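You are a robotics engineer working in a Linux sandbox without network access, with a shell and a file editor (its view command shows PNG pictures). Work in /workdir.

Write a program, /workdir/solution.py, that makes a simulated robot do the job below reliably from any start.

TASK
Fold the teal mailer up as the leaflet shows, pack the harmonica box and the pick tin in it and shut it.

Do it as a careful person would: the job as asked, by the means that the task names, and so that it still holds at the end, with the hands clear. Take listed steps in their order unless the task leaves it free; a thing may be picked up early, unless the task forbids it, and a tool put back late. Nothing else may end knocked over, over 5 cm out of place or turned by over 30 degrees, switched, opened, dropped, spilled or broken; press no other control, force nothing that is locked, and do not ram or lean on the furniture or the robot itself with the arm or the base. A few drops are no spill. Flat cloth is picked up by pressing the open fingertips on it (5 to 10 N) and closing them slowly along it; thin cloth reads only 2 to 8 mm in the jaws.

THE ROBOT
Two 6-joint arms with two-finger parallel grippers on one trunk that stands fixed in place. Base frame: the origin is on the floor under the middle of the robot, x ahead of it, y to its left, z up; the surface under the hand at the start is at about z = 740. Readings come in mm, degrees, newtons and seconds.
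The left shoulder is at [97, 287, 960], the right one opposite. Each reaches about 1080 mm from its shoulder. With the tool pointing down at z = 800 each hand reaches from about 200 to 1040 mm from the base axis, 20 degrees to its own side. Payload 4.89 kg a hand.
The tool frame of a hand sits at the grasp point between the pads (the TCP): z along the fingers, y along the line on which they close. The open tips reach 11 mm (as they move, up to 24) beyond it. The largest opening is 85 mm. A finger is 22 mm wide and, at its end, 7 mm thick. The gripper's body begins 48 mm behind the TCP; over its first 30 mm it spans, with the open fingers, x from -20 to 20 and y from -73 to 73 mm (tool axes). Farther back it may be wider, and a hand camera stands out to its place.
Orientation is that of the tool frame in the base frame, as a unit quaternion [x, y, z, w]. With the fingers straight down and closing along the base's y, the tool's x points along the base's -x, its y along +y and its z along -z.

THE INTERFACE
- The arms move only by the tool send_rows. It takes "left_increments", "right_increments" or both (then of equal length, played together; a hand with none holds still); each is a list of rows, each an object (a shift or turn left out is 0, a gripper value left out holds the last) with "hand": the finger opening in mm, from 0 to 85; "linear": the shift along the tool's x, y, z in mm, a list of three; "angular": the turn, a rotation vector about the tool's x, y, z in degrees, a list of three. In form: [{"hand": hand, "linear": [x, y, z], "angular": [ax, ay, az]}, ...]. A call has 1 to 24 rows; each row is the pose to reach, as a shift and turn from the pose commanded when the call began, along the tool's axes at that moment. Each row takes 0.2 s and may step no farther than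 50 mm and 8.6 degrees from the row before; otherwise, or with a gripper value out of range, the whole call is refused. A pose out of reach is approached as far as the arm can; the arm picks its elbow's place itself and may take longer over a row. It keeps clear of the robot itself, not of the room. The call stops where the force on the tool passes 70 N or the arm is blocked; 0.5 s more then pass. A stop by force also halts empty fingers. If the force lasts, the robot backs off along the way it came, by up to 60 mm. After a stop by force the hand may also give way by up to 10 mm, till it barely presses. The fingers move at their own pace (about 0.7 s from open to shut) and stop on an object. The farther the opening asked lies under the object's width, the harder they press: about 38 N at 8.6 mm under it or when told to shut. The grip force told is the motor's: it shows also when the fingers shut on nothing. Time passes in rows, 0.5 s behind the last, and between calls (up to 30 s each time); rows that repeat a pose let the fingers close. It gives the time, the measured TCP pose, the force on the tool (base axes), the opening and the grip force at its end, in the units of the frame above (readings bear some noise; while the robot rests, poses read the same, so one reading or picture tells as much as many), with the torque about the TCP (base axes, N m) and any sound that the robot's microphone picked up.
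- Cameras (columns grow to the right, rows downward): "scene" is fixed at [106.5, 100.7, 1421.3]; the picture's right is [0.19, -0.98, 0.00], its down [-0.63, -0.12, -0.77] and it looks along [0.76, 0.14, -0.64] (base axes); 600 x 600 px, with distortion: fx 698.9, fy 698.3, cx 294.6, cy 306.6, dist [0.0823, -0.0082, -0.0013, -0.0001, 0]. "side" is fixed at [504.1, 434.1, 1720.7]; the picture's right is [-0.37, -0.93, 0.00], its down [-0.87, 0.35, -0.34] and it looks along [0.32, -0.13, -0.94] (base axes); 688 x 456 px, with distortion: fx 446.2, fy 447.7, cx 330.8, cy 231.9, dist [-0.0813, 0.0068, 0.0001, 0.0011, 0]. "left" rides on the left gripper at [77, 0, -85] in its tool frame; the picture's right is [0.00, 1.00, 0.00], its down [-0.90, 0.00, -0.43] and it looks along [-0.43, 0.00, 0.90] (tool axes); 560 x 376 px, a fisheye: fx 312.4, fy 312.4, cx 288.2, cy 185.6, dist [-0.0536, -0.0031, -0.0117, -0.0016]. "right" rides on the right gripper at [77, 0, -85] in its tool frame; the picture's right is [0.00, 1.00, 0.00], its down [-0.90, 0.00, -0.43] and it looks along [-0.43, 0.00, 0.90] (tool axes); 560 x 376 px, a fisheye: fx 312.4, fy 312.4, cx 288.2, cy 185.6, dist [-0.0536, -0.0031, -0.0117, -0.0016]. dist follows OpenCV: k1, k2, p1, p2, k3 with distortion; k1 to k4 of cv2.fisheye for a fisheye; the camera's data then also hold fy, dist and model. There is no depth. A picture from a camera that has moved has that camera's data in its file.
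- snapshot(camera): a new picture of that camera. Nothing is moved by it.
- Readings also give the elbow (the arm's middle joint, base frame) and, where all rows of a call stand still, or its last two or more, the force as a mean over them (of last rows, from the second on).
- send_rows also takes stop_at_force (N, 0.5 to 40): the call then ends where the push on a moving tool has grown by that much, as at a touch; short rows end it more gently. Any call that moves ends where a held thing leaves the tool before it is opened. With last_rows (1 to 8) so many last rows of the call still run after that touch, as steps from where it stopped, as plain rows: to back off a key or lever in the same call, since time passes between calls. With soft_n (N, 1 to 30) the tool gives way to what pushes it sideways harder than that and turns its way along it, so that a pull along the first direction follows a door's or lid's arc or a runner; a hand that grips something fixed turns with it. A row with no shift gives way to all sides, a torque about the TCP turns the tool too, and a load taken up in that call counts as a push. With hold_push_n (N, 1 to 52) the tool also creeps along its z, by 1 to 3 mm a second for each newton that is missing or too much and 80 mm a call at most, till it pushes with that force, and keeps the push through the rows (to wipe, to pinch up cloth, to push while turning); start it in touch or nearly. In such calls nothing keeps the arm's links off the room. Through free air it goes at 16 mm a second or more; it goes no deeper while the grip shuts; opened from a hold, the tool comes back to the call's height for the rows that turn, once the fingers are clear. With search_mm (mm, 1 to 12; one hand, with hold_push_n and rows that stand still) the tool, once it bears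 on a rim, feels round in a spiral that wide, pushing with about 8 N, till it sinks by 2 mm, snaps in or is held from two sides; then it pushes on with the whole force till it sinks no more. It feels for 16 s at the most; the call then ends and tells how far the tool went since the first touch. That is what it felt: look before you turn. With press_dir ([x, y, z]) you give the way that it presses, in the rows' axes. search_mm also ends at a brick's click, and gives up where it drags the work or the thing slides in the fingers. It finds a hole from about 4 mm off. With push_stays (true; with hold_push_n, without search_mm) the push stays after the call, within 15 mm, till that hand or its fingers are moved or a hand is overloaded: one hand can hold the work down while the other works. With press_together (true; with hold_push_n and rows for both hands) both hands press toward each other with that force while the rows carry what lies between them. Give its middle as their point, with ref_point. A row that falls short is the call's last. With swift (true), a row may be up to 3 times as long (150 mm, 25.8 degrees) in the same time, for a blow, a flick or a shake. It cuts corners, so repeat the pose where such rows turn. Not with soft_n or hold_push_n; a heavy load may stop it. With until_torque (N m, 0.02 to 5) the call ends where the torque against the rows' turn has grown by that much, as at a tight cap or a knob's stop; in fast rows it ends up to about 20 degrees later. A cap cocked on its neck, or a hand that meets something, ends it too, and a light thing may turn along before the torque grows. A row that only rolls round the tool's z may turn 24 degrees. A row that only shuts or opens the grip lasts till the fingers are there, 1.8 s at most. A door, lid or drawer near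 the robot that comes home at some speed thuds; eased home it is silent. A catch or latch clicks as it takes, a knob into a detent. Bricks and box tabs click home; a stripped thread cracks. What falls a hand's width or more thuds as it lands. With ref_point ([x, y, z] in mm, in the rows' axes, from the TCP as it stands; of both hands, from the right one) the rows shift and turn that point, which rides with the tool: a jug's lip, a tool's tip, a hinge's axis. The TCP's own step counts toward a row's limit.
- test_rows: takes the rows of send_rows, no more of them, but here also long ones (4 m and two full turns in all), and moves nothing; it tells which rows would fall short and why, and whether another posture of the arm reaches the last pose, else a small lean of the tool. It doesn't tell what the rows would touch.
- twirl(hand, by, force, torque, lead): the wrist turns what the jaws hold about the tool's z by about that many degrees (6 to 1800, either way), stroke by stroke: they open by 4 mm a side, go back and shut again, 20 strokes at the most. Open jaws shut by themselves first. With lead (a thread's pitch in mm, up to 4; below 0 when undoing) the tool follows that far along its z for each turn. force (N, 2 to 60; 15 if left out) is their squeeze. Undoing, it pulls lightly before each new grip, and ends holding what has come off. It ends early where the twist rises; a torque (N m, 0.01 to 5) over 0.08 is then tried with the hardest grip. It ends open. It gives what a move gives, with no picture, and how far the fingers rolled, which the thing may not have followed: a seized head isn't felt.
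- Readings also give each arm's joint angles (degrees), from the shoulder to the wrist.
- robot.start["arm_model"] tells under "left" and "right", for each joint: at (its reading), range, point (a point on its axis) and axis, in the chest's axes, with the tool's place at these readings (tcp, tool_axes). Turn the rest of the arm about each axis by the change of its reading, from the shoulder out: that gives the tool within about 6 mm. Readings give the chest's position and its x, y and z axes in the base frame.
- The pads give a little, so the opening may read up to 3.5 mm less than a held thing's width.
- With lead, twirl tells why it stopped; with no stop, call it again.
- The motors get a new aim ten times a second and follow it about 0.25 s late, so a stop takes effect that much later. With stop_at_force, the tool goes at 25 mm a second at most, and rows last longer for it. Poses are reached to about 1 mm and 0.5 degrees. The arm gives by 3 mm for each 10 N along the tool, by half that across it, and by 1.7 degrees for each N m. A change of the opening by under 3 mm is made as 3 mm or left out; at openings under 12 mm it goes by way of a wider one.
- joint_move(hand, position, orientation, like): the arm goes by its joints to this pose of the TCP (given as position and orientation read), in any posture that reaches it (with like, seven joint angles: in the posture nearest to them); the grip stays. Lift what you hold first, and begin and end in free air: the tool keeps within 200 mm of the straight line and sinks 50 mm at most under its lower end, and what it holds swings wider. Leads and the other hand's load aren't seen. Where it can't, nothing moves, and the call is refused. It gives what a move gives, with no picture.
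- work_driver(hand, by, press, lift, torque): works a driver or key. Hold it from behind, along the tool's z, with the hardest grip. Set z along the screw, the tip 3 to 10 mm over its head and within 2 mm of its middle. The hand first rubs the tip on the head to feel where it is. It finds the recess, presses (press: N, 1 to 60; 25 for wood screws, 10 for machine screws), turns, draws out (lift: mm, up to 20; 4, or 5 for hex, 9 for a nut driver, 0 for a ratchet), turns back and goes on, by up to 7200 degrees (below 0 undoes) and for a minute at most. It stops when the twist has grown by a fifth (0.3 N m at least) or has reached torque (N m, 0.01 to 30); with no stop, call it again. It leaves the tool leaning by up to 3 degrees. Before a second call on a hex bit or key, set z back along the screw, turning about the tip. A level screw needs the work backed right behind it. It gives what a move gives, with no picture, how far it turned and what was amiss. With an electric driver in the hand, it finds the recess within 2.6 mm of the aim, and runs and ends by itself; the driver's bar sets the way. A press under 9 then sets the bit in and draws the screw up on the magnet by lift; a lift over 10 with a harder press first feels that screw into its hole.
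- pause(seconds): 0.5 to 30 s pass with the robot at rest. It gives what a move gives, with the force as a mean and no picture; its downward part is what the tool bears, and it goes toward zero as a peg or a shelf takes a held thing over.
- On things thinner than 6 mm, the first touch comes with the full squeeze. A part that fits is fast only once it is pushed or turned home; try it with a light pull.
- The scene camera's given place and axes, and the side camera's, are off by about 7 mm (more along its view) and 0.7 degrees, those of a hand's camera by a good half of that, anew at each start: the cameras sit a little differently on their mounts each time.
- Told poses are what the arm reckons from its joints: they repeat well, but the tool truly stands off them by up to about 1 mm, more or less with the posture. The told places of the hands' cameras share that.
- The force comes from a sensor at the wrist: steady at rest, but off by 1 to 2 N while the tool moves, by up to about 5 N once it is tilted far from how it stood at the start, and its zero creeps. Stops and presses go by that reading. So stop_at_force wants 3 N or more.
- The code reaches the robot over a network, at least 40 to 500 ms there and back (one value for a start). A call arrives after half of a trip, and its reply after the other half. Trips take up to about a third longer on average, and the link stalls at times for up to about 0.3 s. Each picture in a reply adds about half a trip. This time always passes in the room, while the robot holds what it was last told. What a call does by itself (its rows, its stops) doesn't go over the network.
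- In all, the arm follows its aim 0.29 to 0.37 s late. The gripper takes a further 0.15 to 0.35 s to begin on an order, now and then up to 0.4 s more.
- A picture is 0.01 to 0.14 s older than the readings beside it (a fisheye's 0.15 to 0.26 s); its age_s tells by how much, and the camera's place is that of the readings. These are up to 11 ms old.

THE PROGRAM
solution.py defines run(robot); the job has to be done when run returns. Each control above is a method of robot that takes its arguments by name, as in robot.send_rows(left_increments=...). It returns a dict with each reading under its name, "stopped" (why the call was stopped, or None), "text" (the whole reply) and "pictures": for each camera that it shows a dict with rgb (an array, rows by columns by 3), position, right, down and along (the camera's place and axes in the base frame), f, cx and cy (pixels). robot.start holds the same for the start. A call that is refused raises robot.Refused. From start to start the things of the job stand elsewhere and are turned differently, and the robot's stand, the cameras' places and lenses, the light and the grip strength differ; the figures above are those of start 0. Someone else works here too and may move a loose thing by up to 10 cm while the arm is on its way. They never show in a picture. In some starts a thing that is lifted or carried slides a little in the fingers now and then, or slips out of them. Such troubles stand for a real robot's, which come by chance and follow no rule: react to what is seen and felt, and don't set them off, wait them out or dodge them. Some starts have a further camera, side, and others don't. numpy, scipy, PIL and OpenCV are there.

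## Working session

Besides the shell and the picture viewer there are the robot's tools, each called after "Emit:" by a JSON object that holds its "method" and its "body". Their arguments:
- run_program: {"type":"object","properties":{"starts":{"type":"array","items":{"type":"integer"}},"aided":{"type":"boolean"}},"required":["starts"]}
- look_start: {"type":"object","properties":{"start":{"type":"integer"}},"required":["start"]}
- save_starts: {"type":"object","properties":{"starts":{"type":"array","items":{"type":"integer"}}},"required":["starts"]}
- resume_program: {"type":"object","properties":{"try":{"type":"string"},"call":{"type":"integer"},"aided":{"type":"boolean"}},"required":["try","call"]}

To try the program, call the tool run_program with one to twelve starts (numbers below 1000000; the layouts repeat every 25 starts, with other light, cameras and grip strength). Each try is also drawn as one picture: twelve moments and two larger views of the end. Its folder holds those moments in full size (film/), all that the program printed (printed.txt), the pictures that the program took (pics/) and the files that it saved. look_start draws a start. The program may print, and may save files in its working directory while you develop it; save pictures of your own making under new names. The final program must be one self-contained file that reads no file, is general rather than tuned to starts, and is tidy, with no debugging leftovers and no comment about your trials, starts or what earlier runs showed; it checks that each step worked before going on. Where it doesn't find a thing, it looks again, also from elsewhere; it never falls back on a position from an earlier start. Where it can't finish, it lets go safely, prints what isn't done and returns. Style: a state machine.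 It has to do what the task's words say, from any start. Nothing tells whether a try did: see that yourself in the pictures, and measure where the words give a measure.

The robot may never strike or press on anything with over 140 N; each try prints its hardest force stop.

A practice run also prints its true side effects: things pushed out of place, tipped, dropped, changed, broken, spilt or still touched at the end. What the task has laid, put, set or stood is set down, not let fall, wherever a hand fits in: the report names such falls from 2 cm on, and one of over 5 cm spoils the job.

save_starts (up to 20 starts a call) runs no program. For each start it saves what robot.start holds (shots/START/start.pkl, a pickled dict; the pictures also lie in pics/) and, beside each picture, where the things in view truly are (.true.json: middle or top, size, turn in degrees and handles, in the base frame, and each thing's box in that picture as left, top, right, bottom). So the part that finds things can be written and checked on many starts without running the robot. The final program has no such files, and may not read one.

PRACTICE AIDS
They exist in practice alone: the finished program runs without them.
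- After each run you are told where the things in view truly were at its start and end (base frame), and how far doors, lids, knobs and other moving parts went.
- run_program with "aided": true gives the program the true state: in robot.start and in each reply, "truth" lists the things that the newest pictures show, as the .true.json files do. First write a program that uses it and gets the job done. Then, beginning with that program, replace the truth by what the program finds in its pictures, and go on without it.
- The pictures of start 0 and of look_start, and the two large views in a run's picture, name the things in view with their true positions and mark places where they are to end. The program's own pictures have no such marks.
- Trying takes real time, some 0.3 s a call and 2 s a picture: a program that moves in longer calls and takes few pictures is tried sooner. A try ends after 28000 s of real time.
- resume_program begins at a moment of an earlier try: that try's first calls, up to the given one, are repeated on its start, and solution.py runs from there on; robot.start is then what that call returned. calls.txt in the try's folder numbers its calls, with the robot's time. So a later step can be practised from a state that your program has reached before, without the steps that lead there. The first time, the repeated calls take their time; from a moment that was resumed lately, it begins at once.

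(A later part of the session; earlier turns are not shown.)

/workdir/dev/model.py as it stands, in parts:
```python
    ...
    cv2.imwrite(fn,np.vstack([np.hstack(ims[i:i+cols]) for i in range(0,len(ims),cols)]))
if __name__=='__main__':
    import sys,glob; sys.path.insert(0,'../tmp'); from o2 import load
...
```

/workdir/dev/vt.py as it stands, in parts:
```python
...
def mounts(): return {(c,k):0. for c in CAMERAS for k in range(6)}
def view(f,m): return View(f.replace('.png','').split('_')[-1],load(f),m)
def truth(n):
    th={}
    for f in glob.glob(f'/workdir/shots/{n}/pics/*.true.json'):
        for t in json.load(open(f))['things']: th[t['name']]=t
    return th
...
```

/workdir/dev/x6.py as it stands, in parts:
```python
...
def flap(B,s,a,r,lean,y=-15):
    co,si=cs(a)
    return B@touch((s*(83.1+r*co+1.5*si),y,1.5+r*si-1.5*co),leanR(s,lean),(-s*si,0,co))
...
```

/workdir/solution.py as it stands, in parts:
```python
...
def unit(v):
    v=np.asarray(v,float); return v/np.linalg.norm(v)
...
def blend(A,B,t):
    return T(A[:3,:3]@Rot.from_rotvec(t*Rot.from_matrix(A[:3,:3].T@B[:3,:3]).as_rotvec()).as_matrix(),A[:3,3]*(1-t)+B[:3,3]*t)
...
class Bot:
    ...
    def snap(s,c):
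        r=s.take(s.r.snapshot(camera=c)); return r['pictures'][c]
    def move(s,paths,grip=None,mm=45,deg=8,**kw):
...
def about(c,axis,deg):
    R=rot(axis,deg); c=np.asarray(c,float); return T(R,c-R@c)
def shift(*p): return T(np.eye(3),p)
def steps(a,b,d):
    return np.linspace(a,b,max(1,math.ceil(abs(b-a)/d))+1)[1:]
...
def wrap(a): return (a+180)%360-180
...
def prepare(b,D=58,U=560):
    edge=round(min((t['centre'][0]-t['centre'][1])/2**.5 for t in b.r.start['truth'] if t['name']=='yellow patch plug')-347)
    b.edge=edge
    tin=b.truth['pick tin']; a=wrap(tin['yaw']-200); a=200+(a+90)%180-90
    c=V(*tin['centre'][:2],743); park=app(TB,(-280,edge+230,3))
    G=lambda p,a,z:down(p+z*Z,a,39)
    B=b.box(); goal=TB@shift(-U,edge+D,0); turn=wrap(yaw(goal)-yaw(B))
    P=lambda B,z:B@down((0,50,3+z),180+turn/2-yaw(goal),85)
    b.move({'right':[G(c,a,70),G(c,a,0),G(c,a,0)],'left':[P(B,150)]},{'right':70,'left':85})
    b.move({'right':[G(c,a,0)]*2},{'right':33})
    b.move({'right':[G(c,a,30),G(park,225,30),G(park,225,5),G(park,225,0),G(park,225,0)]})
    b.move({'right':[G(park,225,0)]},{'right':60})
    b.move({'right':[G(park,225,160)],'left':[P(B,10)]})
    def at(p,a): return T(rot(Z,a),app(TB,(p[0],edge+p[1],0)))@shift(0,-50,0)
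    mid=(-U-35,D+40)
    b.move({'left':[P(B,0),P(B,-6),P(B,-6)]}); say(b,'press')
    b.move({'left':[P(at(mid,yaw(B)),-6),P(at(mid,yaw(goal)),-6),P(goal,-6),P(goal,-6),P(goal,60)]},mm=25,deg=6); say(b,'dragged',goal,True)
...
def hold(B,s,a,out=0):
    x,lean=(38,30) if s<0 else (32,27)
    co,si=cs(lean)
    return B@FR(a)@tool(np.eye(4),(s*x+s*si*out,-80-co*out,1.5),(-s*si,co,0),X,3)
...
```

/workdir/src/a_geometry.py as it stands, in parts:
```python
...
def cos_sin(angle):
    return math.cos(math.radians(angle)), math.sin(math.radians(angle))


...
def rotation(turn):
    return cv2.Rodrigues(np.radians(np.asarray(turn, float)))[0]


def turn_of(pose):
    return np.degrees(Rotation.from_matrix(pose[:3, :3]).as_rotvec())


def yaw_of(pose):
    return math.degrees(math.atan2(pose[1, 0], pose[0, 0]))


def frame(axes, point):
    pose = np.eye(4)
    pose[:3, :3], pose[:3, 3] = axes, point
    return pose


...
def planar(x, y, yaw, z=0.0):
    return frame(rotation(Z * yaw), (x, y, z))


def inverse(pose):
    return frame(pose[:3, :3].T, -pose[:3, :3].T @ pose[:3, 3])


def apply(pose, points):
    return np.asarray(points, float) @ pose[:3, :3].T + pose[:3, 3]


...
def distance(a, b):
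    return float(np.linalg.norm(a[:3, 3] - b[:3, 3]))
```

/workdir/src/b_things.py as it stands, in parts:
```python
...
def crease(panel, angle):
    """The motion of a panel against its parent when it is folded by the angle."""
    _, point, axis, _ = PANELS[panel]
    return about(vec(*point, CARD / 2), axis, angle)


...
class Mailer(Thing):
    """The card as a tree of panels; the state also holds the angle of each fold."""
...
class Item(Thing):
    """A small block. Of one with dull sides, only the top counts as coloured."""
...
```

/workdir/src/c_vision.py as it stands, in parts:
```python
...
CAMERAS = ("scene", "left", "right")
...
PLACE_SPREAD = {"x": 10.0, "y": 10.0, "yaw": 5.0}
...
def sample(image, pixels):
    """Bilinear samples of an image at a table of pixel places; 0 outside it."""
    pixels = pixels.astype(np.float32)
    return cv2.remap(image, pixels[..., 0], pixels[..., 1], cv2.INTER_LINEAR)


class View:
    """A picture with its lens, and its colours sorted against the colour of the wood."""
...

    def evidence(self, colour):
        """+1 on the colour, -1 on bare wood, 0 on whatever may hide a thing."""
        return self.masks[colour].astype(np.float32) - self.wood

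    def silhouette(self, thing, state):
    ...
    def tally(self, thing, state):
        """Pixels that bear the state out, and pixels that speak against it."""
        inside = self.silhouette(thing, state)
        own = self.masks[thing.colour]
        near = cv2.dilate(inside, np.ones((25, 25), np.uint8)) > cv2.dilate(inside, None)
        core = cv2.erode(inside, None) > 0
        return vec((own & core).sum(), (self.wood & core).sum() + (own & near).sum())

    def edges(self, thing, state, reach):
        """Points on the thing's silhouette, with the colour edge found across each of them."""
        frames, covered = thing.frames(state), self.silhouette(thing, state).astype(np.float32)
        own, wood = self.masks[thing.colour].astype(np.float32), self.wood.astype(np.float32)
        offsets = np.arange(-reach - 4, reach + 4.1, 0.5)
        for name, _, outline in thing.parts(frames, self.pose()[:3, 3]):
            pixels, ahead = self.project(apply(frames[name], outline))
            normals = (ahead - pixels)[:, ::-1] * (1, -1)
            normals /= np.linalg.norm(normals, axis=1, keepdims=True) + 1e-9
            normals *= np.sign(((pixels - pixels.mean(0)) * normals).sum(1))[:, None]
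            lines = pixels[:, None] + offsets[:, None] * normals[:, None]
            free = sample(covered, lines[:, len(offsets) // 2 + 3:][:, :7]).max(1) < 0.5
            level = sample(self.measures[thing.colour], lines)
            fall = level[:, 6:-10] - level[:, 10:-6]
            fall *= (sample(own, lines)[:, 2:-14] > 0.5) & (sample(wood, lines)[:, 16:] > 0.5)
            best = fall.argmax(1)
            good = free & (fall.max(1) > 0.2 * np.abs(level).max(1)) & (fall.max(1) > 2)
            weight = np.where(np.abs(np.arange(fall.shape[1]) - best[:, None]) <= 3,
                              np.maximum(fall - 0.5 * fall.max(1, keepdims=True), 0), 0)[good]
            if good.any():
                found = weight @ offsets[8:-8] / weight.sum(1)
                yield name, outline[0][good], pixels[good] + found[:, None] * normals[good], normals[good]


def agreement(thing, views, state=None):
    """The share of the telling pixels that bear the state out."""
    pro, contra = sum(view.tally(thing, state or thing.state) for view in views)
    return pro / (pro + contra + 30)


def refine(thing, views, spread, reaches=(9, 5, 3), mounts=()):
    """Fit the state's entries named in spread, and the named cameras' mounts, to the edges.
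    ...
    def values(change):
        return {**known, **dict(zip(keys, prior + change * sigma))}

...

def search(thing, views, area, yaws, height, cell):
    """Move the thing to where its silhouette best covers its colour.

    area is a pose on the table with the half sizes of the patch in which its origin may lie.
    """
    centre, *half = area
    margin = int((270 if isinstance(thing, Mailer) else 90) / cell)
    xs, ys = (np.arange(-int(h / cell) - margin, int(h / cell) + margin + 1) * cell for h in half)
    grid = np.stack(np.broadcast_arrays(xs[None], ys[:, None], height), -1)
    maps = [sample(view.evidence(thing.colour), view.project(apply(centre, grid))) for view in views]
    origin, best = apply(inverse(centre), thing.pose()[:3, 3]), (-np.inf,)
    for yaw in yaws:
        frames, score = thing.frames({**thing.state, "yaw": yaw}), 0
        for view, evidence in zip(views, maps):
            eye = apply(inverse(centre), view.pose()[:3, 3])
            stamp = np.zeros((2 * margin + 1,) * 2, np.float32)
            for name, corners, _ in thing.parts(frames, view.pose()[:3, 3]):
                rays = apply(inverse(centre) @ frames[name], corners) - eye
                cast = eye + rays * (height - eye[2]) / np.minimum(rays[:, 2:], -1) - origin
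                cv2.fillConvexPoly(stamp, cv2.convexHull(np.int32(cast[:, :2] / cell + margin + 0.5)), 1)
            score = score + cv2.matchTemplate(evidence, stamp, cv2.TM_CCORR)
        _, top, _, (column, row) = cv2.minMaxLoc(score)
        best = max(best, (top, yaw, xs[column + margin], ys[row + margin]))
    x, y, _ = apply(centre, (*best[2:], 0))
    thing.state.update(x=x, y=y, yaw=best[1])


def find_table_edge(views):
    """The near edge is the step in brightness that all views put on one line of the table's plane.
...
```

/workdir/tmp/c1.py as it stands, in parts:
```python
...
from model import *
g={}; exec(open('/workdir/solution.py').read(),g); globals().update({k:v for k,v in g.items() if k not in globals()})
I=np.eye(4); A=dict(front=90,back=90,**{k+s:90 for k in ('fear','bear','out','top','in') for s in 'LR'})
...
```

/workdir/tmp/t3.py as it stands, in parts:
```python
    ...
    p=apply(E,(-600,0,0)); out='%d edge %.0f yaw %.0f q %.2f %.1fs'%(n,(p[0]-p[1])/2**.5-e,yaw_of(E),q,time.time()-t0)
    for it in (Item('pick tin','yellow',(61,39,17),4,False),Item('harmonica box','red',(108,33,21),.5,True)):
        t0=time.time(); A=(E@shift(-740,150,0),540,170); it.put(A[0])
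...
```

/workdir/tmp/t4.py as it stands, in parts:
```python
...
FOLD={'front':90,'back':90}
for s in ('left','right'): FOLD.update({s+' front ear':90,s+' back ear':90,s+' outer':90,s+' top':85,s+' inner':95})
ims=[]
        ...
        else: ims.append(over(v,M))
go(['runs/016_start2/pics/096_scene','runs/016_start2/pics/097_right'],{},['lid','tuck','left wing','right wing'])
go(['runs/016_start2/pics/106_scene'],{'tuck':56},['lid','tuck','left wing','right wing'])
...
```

```bash
cd /workdir/src; python3 - <<'E'
s=open('c_vision.py').read()
s=s.replace('''    def evidence(self, colour):
        """+1 on the colour, -1 on bare wood, 0 on whatever may hide a thing."""
        return self.masks[colour].astype(np.float32) - self.wood
''','''    def ground(self, colour):
        """What shows where a thing of this colour is not, as opposed to what may hide it."""
        return self.wood if colour == "teal" else self.wood | self.masks["teal"]

    def evidence(self, colour):
        return self.masks[colour].astype(np.float32) - self.ground(colour)
''')
s=s.replace('(self.wood & core).sum() +','(self.ground(thing.colour) & core).sum() +')
s=s.replace('''        own, wood = self.masks[thing.colour].astype(np.float32), self.wood.astype(np.float32)
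''','''        own, ground = np.float32(self.masks[thing.colour]), np.float32(self.ground(thing.colour))
''').replace('(sample(wood, lines)[:, 16:] > 0.5)','(sample(ground, lines)[:, 16:] > 0.5)')
s=s.replace('''def search(thing''','''def scan(thing, views, fold, angles):
    """Set a fold to the angle that the pictures favour; in doubt it stays as believed."""
    def merit(angle):
        pro, contra = sum(view.tally(thing, {**thing.state, fold: angle}) for view in views)
        return pro - contra

    believed = merit(thing.state[fold]) + 40
    merits = [merit(angle) for angle in angles]
    if max(merits) > believed:
        thing.state[fold] = float(angles[int(np.argmax(merits))])


def search(thing''')
open('c_vision.py','w').write(s)
E
cat > d_arms.py <<'E'
# ---------------------------------------------------------------- the arms

HANDS = ("left", "right")
SHOULDER = {"left": vec(60, 420, 0), "right": vec(60, -420, 0)}
CLEAR_HEIGHT = 240.0
FORCE_LIMIT = 45.0


class Setback(Exception):
    """A step did not go as planned."""


def tip_reach(width):
    """How far the fingertips stand beyond the TCP at this opening."""
    return math.sqrt(57.5**2 - (width / 2 - 5.7) ** 2) - 32.8


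def tool_axes(z, x):
    z = unit(z)
    x = unit(x - z * (z @ x))
    return np.column_stack([x, np.cross(z, x), z])


def pointing_down(heading, lean=0.0):
    """Tool axes with the camera facing the heading and the fingers leaning that way."""
    return rotation(Z * heading) @ rotation(-Y * lean) @ tool_axes(-Z, -X)


def tips_at(point, axes, width=0.0, offset=(0, 0)):
    return frame(axes, point - axes @ vec(*offset, tip_reach(width)))


def touching(point, axes, push, width=0.0):
    """The pose in which the fingertips' leading corner, for this push, lies at the point."""
    lead = np.clip(8 * axes.T @ unit(push), -1, 1)
    return tips_at(point, axes, width, (11 * lead[0], (7 + width / 2) * lead[1]))


def backed(pose, length):
    return pose @ shift(0, 0, -length)


def raised(pose, height):
    return shift(0, 0, height) @ pose


def from_shoulder(hand, point):
    return vec(*point[:2], 0) - SHOULDER[hand]


def within_reach(hand, point, radius):
    out = from_shoulder(hand, point)
    return point - unit(out) * max(0.0, np.linalg.norm(out) - radius)


class Arms:
    """Plays paths of poses (base frame) and watches over forces and what the hands hold."""

    def __init__(self, robot):
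        self.robot, self.reading = robot, dict(robot.start)
        self.aim = {hand: self.pose(hand) for hand in HANDS}
        self.holds = {}
        self.clicked = False

    def pose(self, hand):
        return frame(Rotation.from_quat(self.reading[hand + "_orientation"]).as_matrix(),
                     self.reading[hand + "_position"])

    def opening(self, hand):
        return self.reading[hand + "_opening"]

    def force(self, hand):
        return vec(*self.reading[hand + "_force"])

    def take(self, reply):
        self.reading.update(reply)
        self.clicked |= "click" in str(reply.get("heard", ""))
        return reply

    def rows(self, paths, speed):
        """Cut the paths into rows, so that the hands pass their waypoints together."""
        length = max(len(path) for path in paths.values())
        here, rows = {hand: self.aim[hand] for hand in paths}, []
        for k in range(length):
            there = {hand: path[min(k, len(path) - 1)] for hand, path in paths.items()}
            count = math.ceil(max(max(distance(here[hand], there[hand]) / speed, 1e-3,
                                      np.linalg.norm(turn_of(inverse(here[hand]) @ there[hand])) / 8.2)
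                                  for hand in paths))
            rows += [{hand: blend(here[hand], there[hand], part) for hand in paths}
                     for part in steps(0, 1, 1.0001 / count)]
            here = there
        return rows

    def send(self, rows, grip, **options):
        increments = {}
        for hand in rows[0]:
            moves = [inverse(self.aim[hand]) @ row[hand] for row in rows]
            opening = {"hand": float(grip[hand])} if hand in grip else {}
            increments[hand + "_increments"] = [
                {"linear": move[:3, 3].tolist(), "angular": turn_of(move).tolist(), **opening}
                for move in moves]
        try:
            reply = self.take(self.robot.send_rows(**increments, **options))
        except self.robot.Refused as refusal:
            raise Setback(f"a move was refused ({refusal})") from refusal
        trouble = reply["stopped"] or next((key for key in reply if "out of reach" in key), None)
        self.aim.update({hand: self.pose(hand) if trouble else pose for hand, pose in rows[-1].items()})
        return trouble

    def move(self, paths, grip=None, speed=45.0):
        """speed is in mm a row; grip gives openings that are asked for as the move begins."""
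        grip, rows, restarts = grip or {}, self.rows(paths, speed), 0
        while rows:
            batch, rows = rows[:24], rows[24:]
            trouble = self.send(batch, grip)
            self.check()
            if trouble:
                restarts += 1
                if "left the tool" not in trouble or restarts > 3:
                    raise Setback(f"a move ended early ({trouble})")
                # Fingers that lift off a surface end the call as a lost load does.
                gaps = [sum(distance(row[hand], self.aim[hand]) for hand in row) for row in batch]
                rest = batch[int(np.argmin(gaps)):] + rows
                rows = self.rows({hand: [row[hand] for row in rest] for hand in paths}, speed)

    def check(self):
        for hand in HANDS:
            if hand in self.holds and self.opening(hand) < self.holds[hand]:
                del self.holds[hand]
                raise Setback(f"the {hand} hand has lost its hold")
            if np.linalg.norm(self.force(hand)) > FORCE_LIMIT:
                raise Setback(f"the {hand} hand has met something")

    def set_fingers(self, hand, width):
        self.holds.pop(hand, None)
        self.move({hand: [self.aim[hand]]}, {hand: width})

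    def grasp(self, hand, width, least, most):
        """Close the fingers; from now on the opening has to stay over least."""
        self.set_fingers(hand, width)
        if not least < self.opening(hand) < most:
            raise Setback(f"the {hand} hand's grip reads {self.opening(hand):.1f} mm")
        self.holds[hand] = least

    def lower(self, hand, depth):
        """Sink slowly until what the hand holds bears on something."""
        self.send(self.rows({hand: [raised(self.aim[hand], -depth)]}, 2.0)[:24], {}, stop_at_force=4)
        self.check()

    def travel(self, goals, grip=None, height=CLEAR_HEIGHT, then=None):
        """Go up, across at a clear height and down to the goals, then along further paths."""
        def lifted(pose):
            return raised(pose, max(0.0, TABLE_Z + height + 24 - pose[2, 3]))

        self.move({hand: [lifted(self.aim[hand]), lifted(goal), goal] + (then or {}).get(hand, [])
                   for hand, goal in goals.items()}, grip)

    def pause(self, seconds):
        self.take(self.robot.pause(seconds=seconds))


E
cat > e_poses.py <<'E'
# ---------------------------------------------------------------- hand poses, in the mailer's frame

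WING_ROLL = ((116, -10), (117, -2), (115, 10), (109, 23), (98, 32), (86, 37), (75, 38), (64, 36),
             (54, 30), (47, 23))
INNER_ROLL = ((66, 97, 30), (57, 92, 25), (50, 84, 19), (45, 76, 12), (42, 66, 6), (42, 55, 3),
              (44, 44, 0), (48, 34, 0), (50, 24, 0))
SIDE_SWEEP = ((40, 112, 50), (50, 110, 50), (60, 108, 50), (70, 105, 45), (80, 100, 40), (92, 98, 35))
LID_LEAN = -25.0


def leaning_in(side, lean):
    """Tool axes of a hand that reaches in from its side, with its camera to the front."""
    co, si = cos_sin(lean)
    return tool_axes((-side * si, 0, -co), -Y)


def front_pinch(side):
    """A pinch on the front wall, in the wall's own frame. It leaves room for the other hand."""
    x, lean = (32, 27) if side > 0 else (38, 30)
    co, si = cos_sin(lean)
    return tips_at(vec(side * x, -80, CARD / 2), tool_axes((-side * si, co, 0), X), CARD)


def back_anchor(height):
    """A fingertip that pins the flat back wall down, clear of the floor as that swings up."""
    return touching(vec(45, 76, CARD + height), tool_axes((-0.75, -0.7, -1), -Z), -Z)


def ear_push(side, wall, wall_angle, angle):
    """A fingertip behind the wall's ear when that is folded by the angle."""
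    slant = max(0.0, 90 - wall_angle)
    up = np.interp(slant, (0, 50), (27, 41)) + HALF_WIDTH
    out = np.interp(angle, (60, 85, 125, 150), (30, 24, 24, 28))
    ear = crease(wall, wall_angle) @ crease(f"{SIDE_NAME[side]} {wall} ear", angle)
    point = apply(ear, (side * (EAR_X + out), up if wall == "back" else -up, 0))
    return touching(point, rotation(-X * 0.35 * slant) @ leaning_in(side, 58), ear[:3, 2])


def side_scoop(side, x, z):
    return touching(vec(side * x, -15, z), leaning_in(side, 50), -Z)


def side_push(side, angle, out, lean):
    """A fingertip under the side flap when its outer wall is folded by the angle."""
    wall = crease(SIDE_NAME[side] + " outer", angle)
    return touching(apply(wall, (side * (HALF_LENGTH + out), -15, 0)), leaning_in(side, lean), wall[:3, 2])


def inner_finger(side, x, z, width, lean=0.0):
    """The hand astride a side wall, with the pad of its inner finger at x and z."""
    return tips_at(vec(side * x, -5, z), leaning_in(side, lean), width, (0, side * width / 2))


def wall_top_press(side, z):
    return touching(vec(side * 79, -8, z), tool_axes((-0.2 * side, 0.25, -1), -Y), -Z)


def lid_push(angle, x=45.0):
    """The right fingertip behind the tuck flap, with the back wall and the lid at the angle."""
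    back = crease("back", angle)
    return touching(apply(back, (x, 218, -1)), tool_axes((-0.76, -0.5, -0.42), -Y), back[:3, 2])


def lid_frame(lid):
    return crease("back", 90) @ crease("lid", lid)


def tuck_pinch(lid, tuck):
    return lid_frame(lid) @ crease("tuck", tuck) @ tips_at(vec(-30, 232, CARD / 2), tool_axes(-Y, -X), CARD)


def wing_hand(side, x, z, ahead, width, lean=60.0):
    """The hand astride the lid's side edge, with its front pad so far ahead of the lid."""
    co, si = cos_sin(lean)
    axes = tool_axes((-side * si, 0, -co), vec(side, 0, -1))
    return (about(vec(0, HALF_WIDTH, 62.4), X, LID_LEAN)
            @ tips_at(vec(side * x, HALF_WIDTH - ahead + width / 2, z), axes, width))


def box_anchor(z):
    """Both right fingertips on top of the right wall."""
    return tips_at(vec(87, 0, z), tool_axes((-0.34, 0, -0.94), X), 56)


def lid_span(lid, width, tilt):
    """One finger behind the lid and the other ahead of the tuck flap."""
    co, si = cos_sin(tilt)
    span = vec(0, -co, -si)
    point = apply(lid_frame(lid), (0, LID_Y + 60, 0)) + span * width / 2
    return tips_at(point, tool_axes(np.cross(X, span), -X), width)


def span_for(lid, tuck):
    """The width and tilt at which the fingers hold the tuck flap at this angle."""
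    span = (apply(lid_frame(lid) @ crease("tuck", tuck), (0, TUCK_Y + 33, 0))
            - apply(lid_frame(lid), (0, LID_Y + 60, 0)))
    return float(np.linalg.norm(span)), math.degrees(math.atan2(-span[2], -span[1]))


E
cat > f_job.py <<'E'
# ---------------------------------------------------------------- the job
# Places on the table are given in the frame of its near edge: x along it, y into the table.

EDGE_PLACE = planar(-560, 53, 0)
SIDE_PLACE = {1: planar(-610, 120, 52), -1: planar(-530, 175, 52)}
BACK_PLACE = planar(-560, 85, 5)
TIN_PLACE = vec(-280, 230, 0)
HARMONICA_PLACE = vec(-880, 140, 0)
HUB = vec(0, 17, CARD)
ATTEMPTS = 4


class Job:
    """The state machine. Each state does one step, checks it and returns the next state."""

    def __init__(self, robot):
        self.robot, self.arms = robot, Arms(robot)
        self.mounts = {(camera, k): 0.0 for camera in CAMERAS for k in range(6)}
        self.table = planar(0, 0, TABLE_YAW, TABLE_Z)
        self.mailer = Mailer()
        self.tin = Item("pick tin", "yellow", (61, 39, 17), 4, bright_sides=False)
        self.harmonica = Item("harmonica box", "red", (108, 33, 21), 0.5, bright_sides=True)
        self.side = 1
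        self.holder = self.grip = self.load = None
        self.loose = {}
        self.to_do = ["folding the mailer", "packing the pick tin", "packing the harmonica box",
                      "shutting the lid"]

    def run(self):
        state, setbacks = self.survey, {}
        while state:
            try:
                state = state()
            except Setback as why:
                step = state.__name__.replace("_", " ")
                print(f"{step}: {why}")
                setbacks[step, self.side] = setbacks.get((step, self.side), 0) + 1
                self.let_go()
                state = self.fallback(state) if setbacks[step, self.side] < ATTEMPTS else None
        print("Not done: " + ", ".join(self.to_do) if self.to_do else "The mailer is packed and shut.")

    def fallback(self, state):
        """The state from which an interrupted step can be made anew."""
        return {self.crease_back: self.lay_at_edge, self.lock_side: self.raise_side}.get(state, state)

    # ---- looking

    @property
    def box(self):
        return self.mailer.pose()

    @property
    def folds(self):
        return self.mailer.state

    def look(self, *cameras):
        return [View(camera, self.arms.take(self.robot.snapshot(camera=camera))["pictures"][camera],
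                     self.mounts) for camera in cameras or CAMERAS]

    def hover(self, points, heading=0.0):
        """Bring open hands to rest over the points, for a look."""
        goals = {hand: tips_at(within_reach(hand, point, 780), pointing_down(heading), 85)
                 for hand, point in points.items()}
        self.arms.travel(goals, dict.fromkeys(goals, 85), then={h: [g] * 2 for h, g in goals.items()})

    def see_mailer(self, views, folds=None):
        """Fit the mailer's place and the given folds to the views; tell whether it fits."""
        folds, believed = folds or {}, dict(self.folds)
        spread = {**PLACE_SPREAD, **dict.fromkeys(folds, 8.0)}
        for radius in (0, 140):
            if radius:
                self.folds.update(believed)
                for reach, turns in ((radius, np.arange(-40, 41, 8)), (30, np.arange(-6, 7, 3))):
                    search(self.mailer, views, (self.box, reach, reach), self.folds["yaw"] + turns,
                           CARD + 0.4 * self.folds["back"], 4)
            for fold, angles in folds.items():
                scan(self.mailer, views, fold, angles)
            count, _ = refine(self.mailer, views, spread)
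            if count > 40 and agreement(self.mailer, views) > 0.9:
                return True
        self.folds.update(believed)
        return False

    def find_mailer(self, folds=None):
        """Look at the free mailer from both sides, and from other places if need be."""
        folds = {**self.loose, **(folds or {})}
        for ahead, heading, height in ((30, 0, 0), (-40, -30, 60), (90, 25, 60)):
            middle = apply(self.box, (0, 25, CLEAR_HEIGHT + 15 + height)) + X * ahead
            self.hover({"left": middle + 150 * Y, "right": middle - 180 * Y}, heading)
            if self.see_mailer(self.look(), folds):
                return
        raise Setback("the mailer is not seen as it should be")

    def check_mailer(self, folds=None):
        """Look at the mailer from where the hands are, and follow any slide in the fingers."""
        front = self.folds["front"]
        if not self.see_mailer(self.look(), folds):
            raise Setback("the mailer is not as expected")
        if self.holder:
            self.grip = inverse(self.box @ crease("front", front)) @ self.arms.aim[self.holder]

    def see_item(self, item, views, area):
        """Search the area for the item; tell whether a view bears the find out."""
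        believed, top = dict(item.state), item.state.get("z", 0.0) + item.height
        level = planar(area[0][0, 3], area[0][1, 3], yaw_of(area[0]), TABLE_Z)
        search(item, views, (level, *area[1:]), range(0, 180, 15), top, 4)
        search(item, views, (planar(item.state["x"], item.state["y"], 0, TABLE_Z), 20, 20),
               range(0, 180, 6), top, 2)
        refine(item, views, PLACE_SPREAD, (5, 3, 3))
        if any(agreement(item, [view]) > 0.8 for view in views):
            return True
        item.state = believed
        return False

    def find_item(self, item, hand):
        """Search the near part of the table, from several places if need be."""
        item.state["z"] = 0.0
        for along in (None, -300, -480) if hand == "right" else (None, -1050, -800, -600):
            if along:
                self.hover({hand: apply(self.table, (along, 120, 320))})
            if self.see_item(item, self.look("scene", hand), (self.table @ shift(-730, 160, 0), 560, 165)):
                return
        raise Setback(f"the {item.name} is not found")

    # ---- handling

    def move(self, paths, grip=None, speed=45.0):
        """Move along paths that are given in the mailer's frame."""
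        self.arms.move({hand: [self.box @ pose for pose in path] for hand, path in paths.items()},
                       grip, speed)

    def reach(self, paths, grip=None, height=CLEAR_HEIGHT):
        """As move, but come to the first poses from above."""
        paths = {hand: [self.box @ pose for pose in path] for hand, path in paths.items()}
        self.arms.travel({hand: path[0] for hand, path in paths.items()}, grip, height,
                         {hand: path[1:] for hand, path in paths.items()})

    def held(self, front):
        """The holding hand's pose, in the mailer's frame, with the front wall at this angle."""
        return crease("front", front) @ self.grip

    def pinch_front(self, hand):
        self.arms.grasp(hand, 0, 1.5, 6)
        self.holder = hand
        self.grip = inverse(self.box @ crease("front", self.folds["front"])) @ self.arms.aim[hand]

    def hold_at(self, side, place):
        """Have this side's hand hold the front wall upright, with the mailer at the place."""
        hand = SIDE_NAME[side]
        if self.holder != hand:
            self.find_mailer()
            pinch = crease("front", self.folds["front"]) @ front_pinch(side)
            self.reach({hand: [backed(pinch, 70), pinch, pinch]}, {hand: 36})
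            self.pinch_front(hand)
        start, goal = self.box, self.table @ place
        path = [start @ self.held(angle) for angle in steps(self.folds["front"], 90, 7)]
        if len(path) > 1 or distance(start, goal) > 15 or abs(wrap(yaw_of(goal) - yaw_of(start))) > 4:
            path += [blend(start, goal, part) @ self.held(90) for part in steps(0, 1, 0.12) + [1, 1]]
            self.arms.move({hand: path}, speed=25)
            self.mailer.put(goal)
            self.folds["front"] = 90.0
            self.check_mailer({"back": range(25, 95, 8)})

    def let_go(self):
        """Set down what is carried, open the fingers and draw both hands up and away."""
        arms = self.arms
        for hand in HANDS:
            try:
                if self.load and hand in arms.holds:
                    arms.travel({hand: raised(self.load, 6)}, height=0)
                    arms.lower(hand, 12)
                arms.holds.pop(hand, None)
                arms.set_fingers(hand, min(85, arms.opening(hand) + 20))
            except Setback as why:
                print(f"letting go: {why}")
        self.holder = self.load = None
        for hand in HANDS:
            try:
                away = backed(arms.aim[hand], 80 if arms.aim[hand][2, 3] < TABLE_Z + CLEAR_HEIGHT else 0)
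                arms.move({hand: [away, raised(away, max(0, TABLE_Z + CLEAR_HEIGHT - away[2, 3]))]}, speed=30)
            except Setback as why:
                print(f"drawing back: {why}")

    def approach(self, item, hand, pose_over):
        """Come over the item until a look from there finds it where the hand is aimed."""
        for _ in range(5):
            aimed, pose = item.pose(), raised(pose_over(), 90)
            self.arms.travel({hand: pose}, {hand: 85}, then={hand: [pose] * 2},
                             height=CLEAR_HEIGHT if distance(self.arms.aim[hand], pose) > 130 else 0)
            if not self.see_item(item, self.look(hand), (aimed, 50, 50)):
                self.find_item(item, hand)
            elif distance(aimed, item.pose()) < 15:
                return
        raise Setback(f"the {item.name} does not stay in place")

    def pick(self, item, hand, lengthwise):
        """Take the item from the table, with the jaws across its length or its width."""
        width = item.length if lengthwise else item.width

        def grasp_pose():
            heading = wrap(item.state["yaw"] + (90 if lengthwise else 0) + 10, 180) - 10
            return tips_at(apply(item.pose(), (0, 0, item.height - 11.5)), pointing_down(heading), width)

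        self.approach(item, hand, grasp_pose)
        pose = grasp_pose()
        self.arms.move({hand: [raised(pose, 45), pose, pose]}, {hand: min(85, width + 26)}, speed=22)
        self.arms.grasp(hand, width - 4.5, width - 2.5, width + 4)
        self.load = pose
        return width

    def drag(self, presses, motions, depth):
        """Press fingertips on something and lead it over the table through the motions."""
        self.arms.travel({hand: raised(pose, 35) for hand, pose in presses.items()},
                         dict.fromkeys(presses, 0), height=100)
        down = {hand: raised(pose, -depth) for hand, pose in presses.items()}
        paths = {}
        for hand, pose in down.items():
            tip = apply(pose, (0, 0, tip_reach(0)))
            path = [shift(*(apply(motion, tip) - tip)) @ pose for motion in motions]
            paths[hand] = [raised(presses[hand], 4), pose, pose] + path + [path[-1], raised(path[-1], 25)]
        self.arms.move(paths, speed=18)

    # ---- states

    def survey(self):
        """Find the blank and the table's edge, and measure on the blank how the cameras sit."""
        self.mounts.update(dict.fromkeys(self.mounts, 0.0))
        area = (planar(750, 280, TABLE_YAW, TABLE_Z), 500, 240)
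        for ahead in (None, 550, 720):
            if ahead:
                self.hover({"left": vec(ahead, 520, TABLE_Z + 340), "right": vec(ahead - 100, -50, TABLE_Z + 340)})
            views = self.look()
            self.mailer.put(area[0])
            search(self.mailer, views, area, range(0, 360, 8), CARD, 6)
            refine(self.mailer, views, PLACE_SPREAD, (16, 10, 6, 3), CAMERAS)
            if agreement(self.mailer, views) > 0.85:
                break
        else:
            raise Setback("the blank is not found")
        middle = apply(self.box, (0, 45, 0))
        for left_heading, right_heading, height in ((50, 20, 230), (-70, 90, 310)):
            goals = {"left": tips_at(within_reach("left", middle + Z * height, 760),
                                     pointing_down(left_heading), 85),
                     "right": tips_at(within_reach("right", middle + vec(-220, -240, height), 760),
                                      pointing_down(right_heading, 12), 85)}
            self.arms.move({hand: [goal] * 4 for hand, goal in goals.items()})
            views += self.look("left", "right")
        _, doubt = refine(self.mailer, views, PLACE_SPREAD, (12, 8, 5, 3, 3), CAMERAS)
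        if min(agreement(self.mailer, [view]) for view in views) < 0.7 or max(doubt["x"], doubt["y"]) > 1:
            raise Setback("the views of the blank do not agree")
        self.table, contrast = find_table_edge(views)
        if contrast < 0.25:
            raise Setback("the table's edge is not clear")
        return self.park_tin

    def park_tin(self):
        """Set the tin aside, off the stretch of the table's edge that the folding needs."""
        self.find_item(self.tin, "right")
        width = self.pick(self.tin, "right", lengthwise=False)
        place = apply(self.table, TIN_PLACE)
        pose = tips_at(place + Z * (self.tin.height - 11.5), pointing_down(wrap(yaw_of(self.load) + 180, 180)), width)
        pose = frame(pointing_down(70), pose[:3, 3])
        self.arms.move({"right": [raised(self.load, 18), raised(pose, 18), raised(pose, 4), pose, pose]})
        self.arms.set_fingers("right", width + 20)
        self.load = None
        self.tin.put(planar(*place[:2], 70))
        return self.lay_at_edge

    def lay_at_edge(self):
        """Turn and slide the blank until its front wall juts out over the table's edge."""
        for _ in range(10):
            self.find_mailer()
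            place = inverse(self.table) @ self.box
            turn, off = -yaw_of(place), EDGE_PLACE[:3, 3] - place[:3, 3]
            if abs(turn) < 6 and abs(off[0]) < 35 and abs(off[1]) < 10:
                return self.crease_back
            hub = apply(self.box, HUB)
            goal = apply(self.table @ EDGE_PLACE, HUB + Y * (15 if abs(turn) > 35 else 0))
            if abs(turn) < 5 or np.linalg.norm(goal - hub) > 110:
                press = tips_at(hub, pointing_down(0))
                self.drag({"left": press}, [shift(*(1.1 * (goal - hub)))], 9)
                self.mailer.put(shift(*(goal - hub)) @ self.box)
                continue
            turn = float(np.clip(1.15 * turn, -55, 55))
            across = rotation(Z * (yaw_of(self.table) + 192 - turn / 2)) @ X
            presses = {hand: touching(hub - side * 100 * across, tool_axes(side * 0.3 * across - Z, -X), -Z)
                       for side, hand in SIDE_NAME.items()}
            motions = [shift(*(part * (goal - hub))) @ about(hub, Z, part * turn) for part in steps(0, 1, 0.15)]
            self.drag(presses, motions, 9)
            self.mailer.put(shift(*(goal - hub)) @ about(hub, Z, 0.75 * turn) @ self.box)
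        raise Setback("the blank does not come to the table's edge")

    def crease_back(self):
        """Pinch the front wall, pin the back wall and swing the floor up against it."""
        pinch, seen = front_pinch(-1), self.box
        flat = self.folds["back"] < 25
        ready = backed(pinch, 55)
        self.move({"left": [raised(crease("front", 45) @ backed(pinch, 30), 150), raised(backed(pinch, 60), 40),
                            ready, ready],
                   **({"right": [back_anchor(170), back_anchor(110)]} if flat else {})}, {"left": 30})
        self.check_mailer()
        if distance(seen, self.box) > 6:
            raise Setback("the blank has moved")
        self.move({"left": [pinch] * 2, **({"right": [back_anchor(25)]} if flat else {})}, {"right": 0}, speed=30)
        self.pinch_front("left")
        self.loose["back"] = range(0, 60, 8)
        if flat:
            def swing(start, end):
                return [crease("back", -angle) @ self.grip for angle in steps(start, end, 6.5)]

            self.move({"right": [back_anchor(3), back_anchor(-6), back_anchor(-6)]}, speed=15)
            self.move({"left": swing(0, 102) + swing(102, 102) + swing(102, 58)})
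            away = back_anchor(0)
            self.move({"right": [backed(away, 15), shift(130, 0, 30) @ away, shift(200, -20, 150) @ away]})
            self.move({"left": swing(58, 0) + swing(0, 0) * 2})
            self.folds["back"] = 40.0
        self.check_mailer({"back": range(0, 60, 8)})
        if self.folds["back"] < 25:
            raise Setback("the back wall has not taken its crease")
        self.loose.update(front=range(0, 95, 10), back=range(25, 95, 8))
        return self.fold_ears

    def fold_ears(self):
        """Fold the side's two ears well in, since they spring back by half."""
        side, hand = self.side, SIDE_NAME[self.side]
        self.hold_at(-side, SIDE_PLACE[side])
        out = shift(side * 40, 0, 0)
        for wall in ("front", "back"):
            ear, tilt = f"{hand} {wall} ear", self.folds[wall]
            most = np.interp(tilt, (50, 80), (125, 156))
            path = [ear_push(side, wall, tilt, angle) for angle in [-22] + steps(-22, most, 20) + [most]
                    + steps(most, 60, 28)]
            if wall == "front":
                self.reach({hand: [backed(path[0], 70), backed(path[0], 25)]}, {hand: 0}, height=150)
            else:
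                path = [out @ path[0]] + path
            self.move({hand: path + [out @ out @ path[-1]]})
            self.folds[ear] = most / 2
            self.loose[ear] = (0, 30, 60, 85)
        self.check_mailer({f"{hand} {wall} ear": (0, 30, 60, 85) for wall in ("front", "back")})
        if min(self.folds[f"{hand} {wall} ear"] for wall in ("front", "back")) < 25:
            raise Setback("an ear still sticks out")
        return self.raise_side

    def raise_side(self):
        """Lift the mailer a little, get a fingertip under the side flap and stand it up."""
        side, hand = self.side, SIDE_NAME[self.side]
        fresh = self.holder is None
        self.hold_at(-side, SIDE_PLACE[side])
        if fresh:
            self.reach({hand: [side_scoop(side, 232, 130)]}, {hand: 0})
        # A front wall that is not locked yet is eased back, so that the floor hangs level.
        lift, sweep = (48, 60) if side > 0 else (90, 90)
        eased = [self.held(angle) for angle in steps(90, lift, 8)]
        self.loose.update({hand + " outer": range(0, 95, 15)})
        self.move({hand: [side_scoop(side, 232, 70)], self.holder: eased})
        self.move({hand: [side_scoop(side, 232, 2), side_scoop(side, 205, 2), side_push(side, 12, 116, 50),
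                          side_push(side, 20, 115, 50), side_push(side, 30, 113, 50)]
                   + [side_push(side, *point) for point in SIDE_SWEEP],
                   self.holder: [raised(eased[-1], 42)] * 3 + [raised(self.held(sweep), 15), self.held(sweep)]},
                  speed=35)
        self.move({self.holder: [self.held(angle) for angle in steps(sweep, 90, 8) + [90, 90]]})
        self.folds.update({hand + " outer": 88.0, hand + " front ear": 88.0, hand + " back ear": 88.0,
                           hand + " top": 6.0, hand + " inner": 6.0})
        self.check_mailer({hand + " outer": range(0, 95, 15)})
        if self.folds[hand + " outer"] < 70:
            raise Setback("the side wall is not up")
        return self.lock_side

    def lock_side(self):
        """Roll the inner wall over the ears, squeeze it upright and press its tab home."""
        side, hand, arms = self.side, SIDE_NAME[self.side], self.arms
        behind = touching(vec(side * 81.5, -5, 90), leaning_in(side, 35), -side * X, 56)
        behind = touching(vec(side * 81.5, -5, 90), leaning_in(side, 35), -side * X)
        self.loose.update({hand + " top": range(0, 95, 15), hand + " inner": range(0, 115, 15)})
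        arms.clicked = False
        self.move({hand: [behind] * 4}, {hand: 56})
        self.move({hand: [inner_finger(side, x, z, 56, lean) for x, z, lean in INNER_ROLL]})
        for width in (30, 18, 6):
            span = max(width, 10)
            self.move({hand: [inner_finger(side, 85.5 - span, 20, span)] * 3}, {hand: width})
        if not 7 < arms.opening(hand) < 13:
            raise Setback(f"the doubled wall reads {arms.opening(hand):.1f} mm")
        self.move({hand: [inner_finger(side, 69.7, 20, 20)]}, {hand: 20})
        self.move({hand: [inner_finger(side, 69.7, 80, 20)]})
        self.move({hand: [wall_top_press(side, 72)] * 2}, {hand: 0})
        for z in (55, 51, 47):
            self.move({hand: [wall_top_press(side, z)] * 3 + [wall_top_press(side, 75)]}, speed=12)
            if arms.clicked:
                break
        else:
            raise Setback("the tab has not clicked")
        self.folds.update({hand + " outer": 90.0, hand + " top": 84.0, hand + " inner": 96.0})
        self.loose = {fold: angles for fold, angles in self.loose.items() if fold == "back"}
        self.move({hand: [wall_top_press(side, 120), shift(side * 110, 0, 0) @ wall_top_press(side, 170)]})
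        return self.raise_back if side > 0 else self.fold_tuck

    def raise_back(self):
        """Push the back wall upright; its ear slides into the locked side and stays there."""
        self.hold_at(-1, BACK_PLACE)
        start = self.folds["back"]
        self.reach({"right": [lid_push(start - 14, 170), lid_push(start - 10)]}, {"right": 0}, height=150)
        self.move({"right": [lid_push(angle) for angle in steps(start - 10, 101, 10) + [101, 101, 85, 72]]
                   + [lid_push(72, 170)] * 3}, speed=28)
        self.folds["back"] = 88.0
        self.check_mailer({"back": range(40, 95, 8), "lid": (0,), "tuck": (0,)})
        if self.folds["back"] < 80:
            raise Setback("the back wall does not stay up")
        return self.change_hands

    def change_hands(self):
        """The right hand takes over the front wall, to free the left one for the other side."""
        if self.holder:
            self.move({"right": [shift(230, -40, 230) @ frame(leaning_in(1, 20), ORIGIN)]})
            self.hold_at(-1, SIDE_PLACE[-1])
            pinch, giver = crease("front", 90) @ front_pinch(1), self.held(90)
            self.move({"right": [backed(pinch, 110), backed(pinch, 50), pinch, pinch]}, {"right": 25})
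            self.pinch_front("right")
            self.arms.set_fingers("left", 25)
            self.move({"left": [backed(giver, 70)]})
            self.check_mailer()
        self.side = -1
        return self.fold_ears

    def fold_tuck(self):
        """Crease the tuck flap, not too far, as its spring keeps the lid shut; lean the lid back."""
        self.hold_at(1, SIDE_PLACE[-1])
        self.check_mailer({"lid": range(-30, 20, 8), "tuck": range(0, 70, 12)})
        lid, tuck = self.folds["lid"], self.folds["tuck"]
        pinch = tuck_pinch(lid, tuck)
        self.reach({"left": [backed(pinch, 50), pinch, pinch]}, {"left": 40})
        self.arms.grasp("left", 0, 1.5, 6)
        self.loose = {"lid": range(-40, 20, 8), "tuck": range(0, 90, 12)}
        self.move({"left": [tuck_pinch(lid + (-60 - lid) * k, tuck + (118 - tuck) * k) for k in steps(0, 1, 0.1) + [1, 1]]
                   + [tuck_pinch(-60 + 35 * k, 118 - 56 * k) for k in steps(0, 1, 0.2)]})
        self.arms.set_fingers("left", 40)
        self.move({"left": [backed(tuck_pinch(LID_LEAN, 62), 45)] + [wing_hand(-1, 170, 220, 30, 44, 40)] * 3})
        self.folds.update(lid=LID_LEAN, tuck=60.0)
        self.check_mailer(self.loose)
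        if self.folds["tuck"] < 35 or self.folds["lid"] > -12:
            raise Setback("the tuck flap or the lid has not taken its crease")
        return self.fold_wings

    def roll_wing(self, side):
        """Roll the wing flat against the lid and pinch it there."""
        hand = SIDE_NAME[side]
        self.loose[hand + " wing"] = (0, 35, 70, 100)
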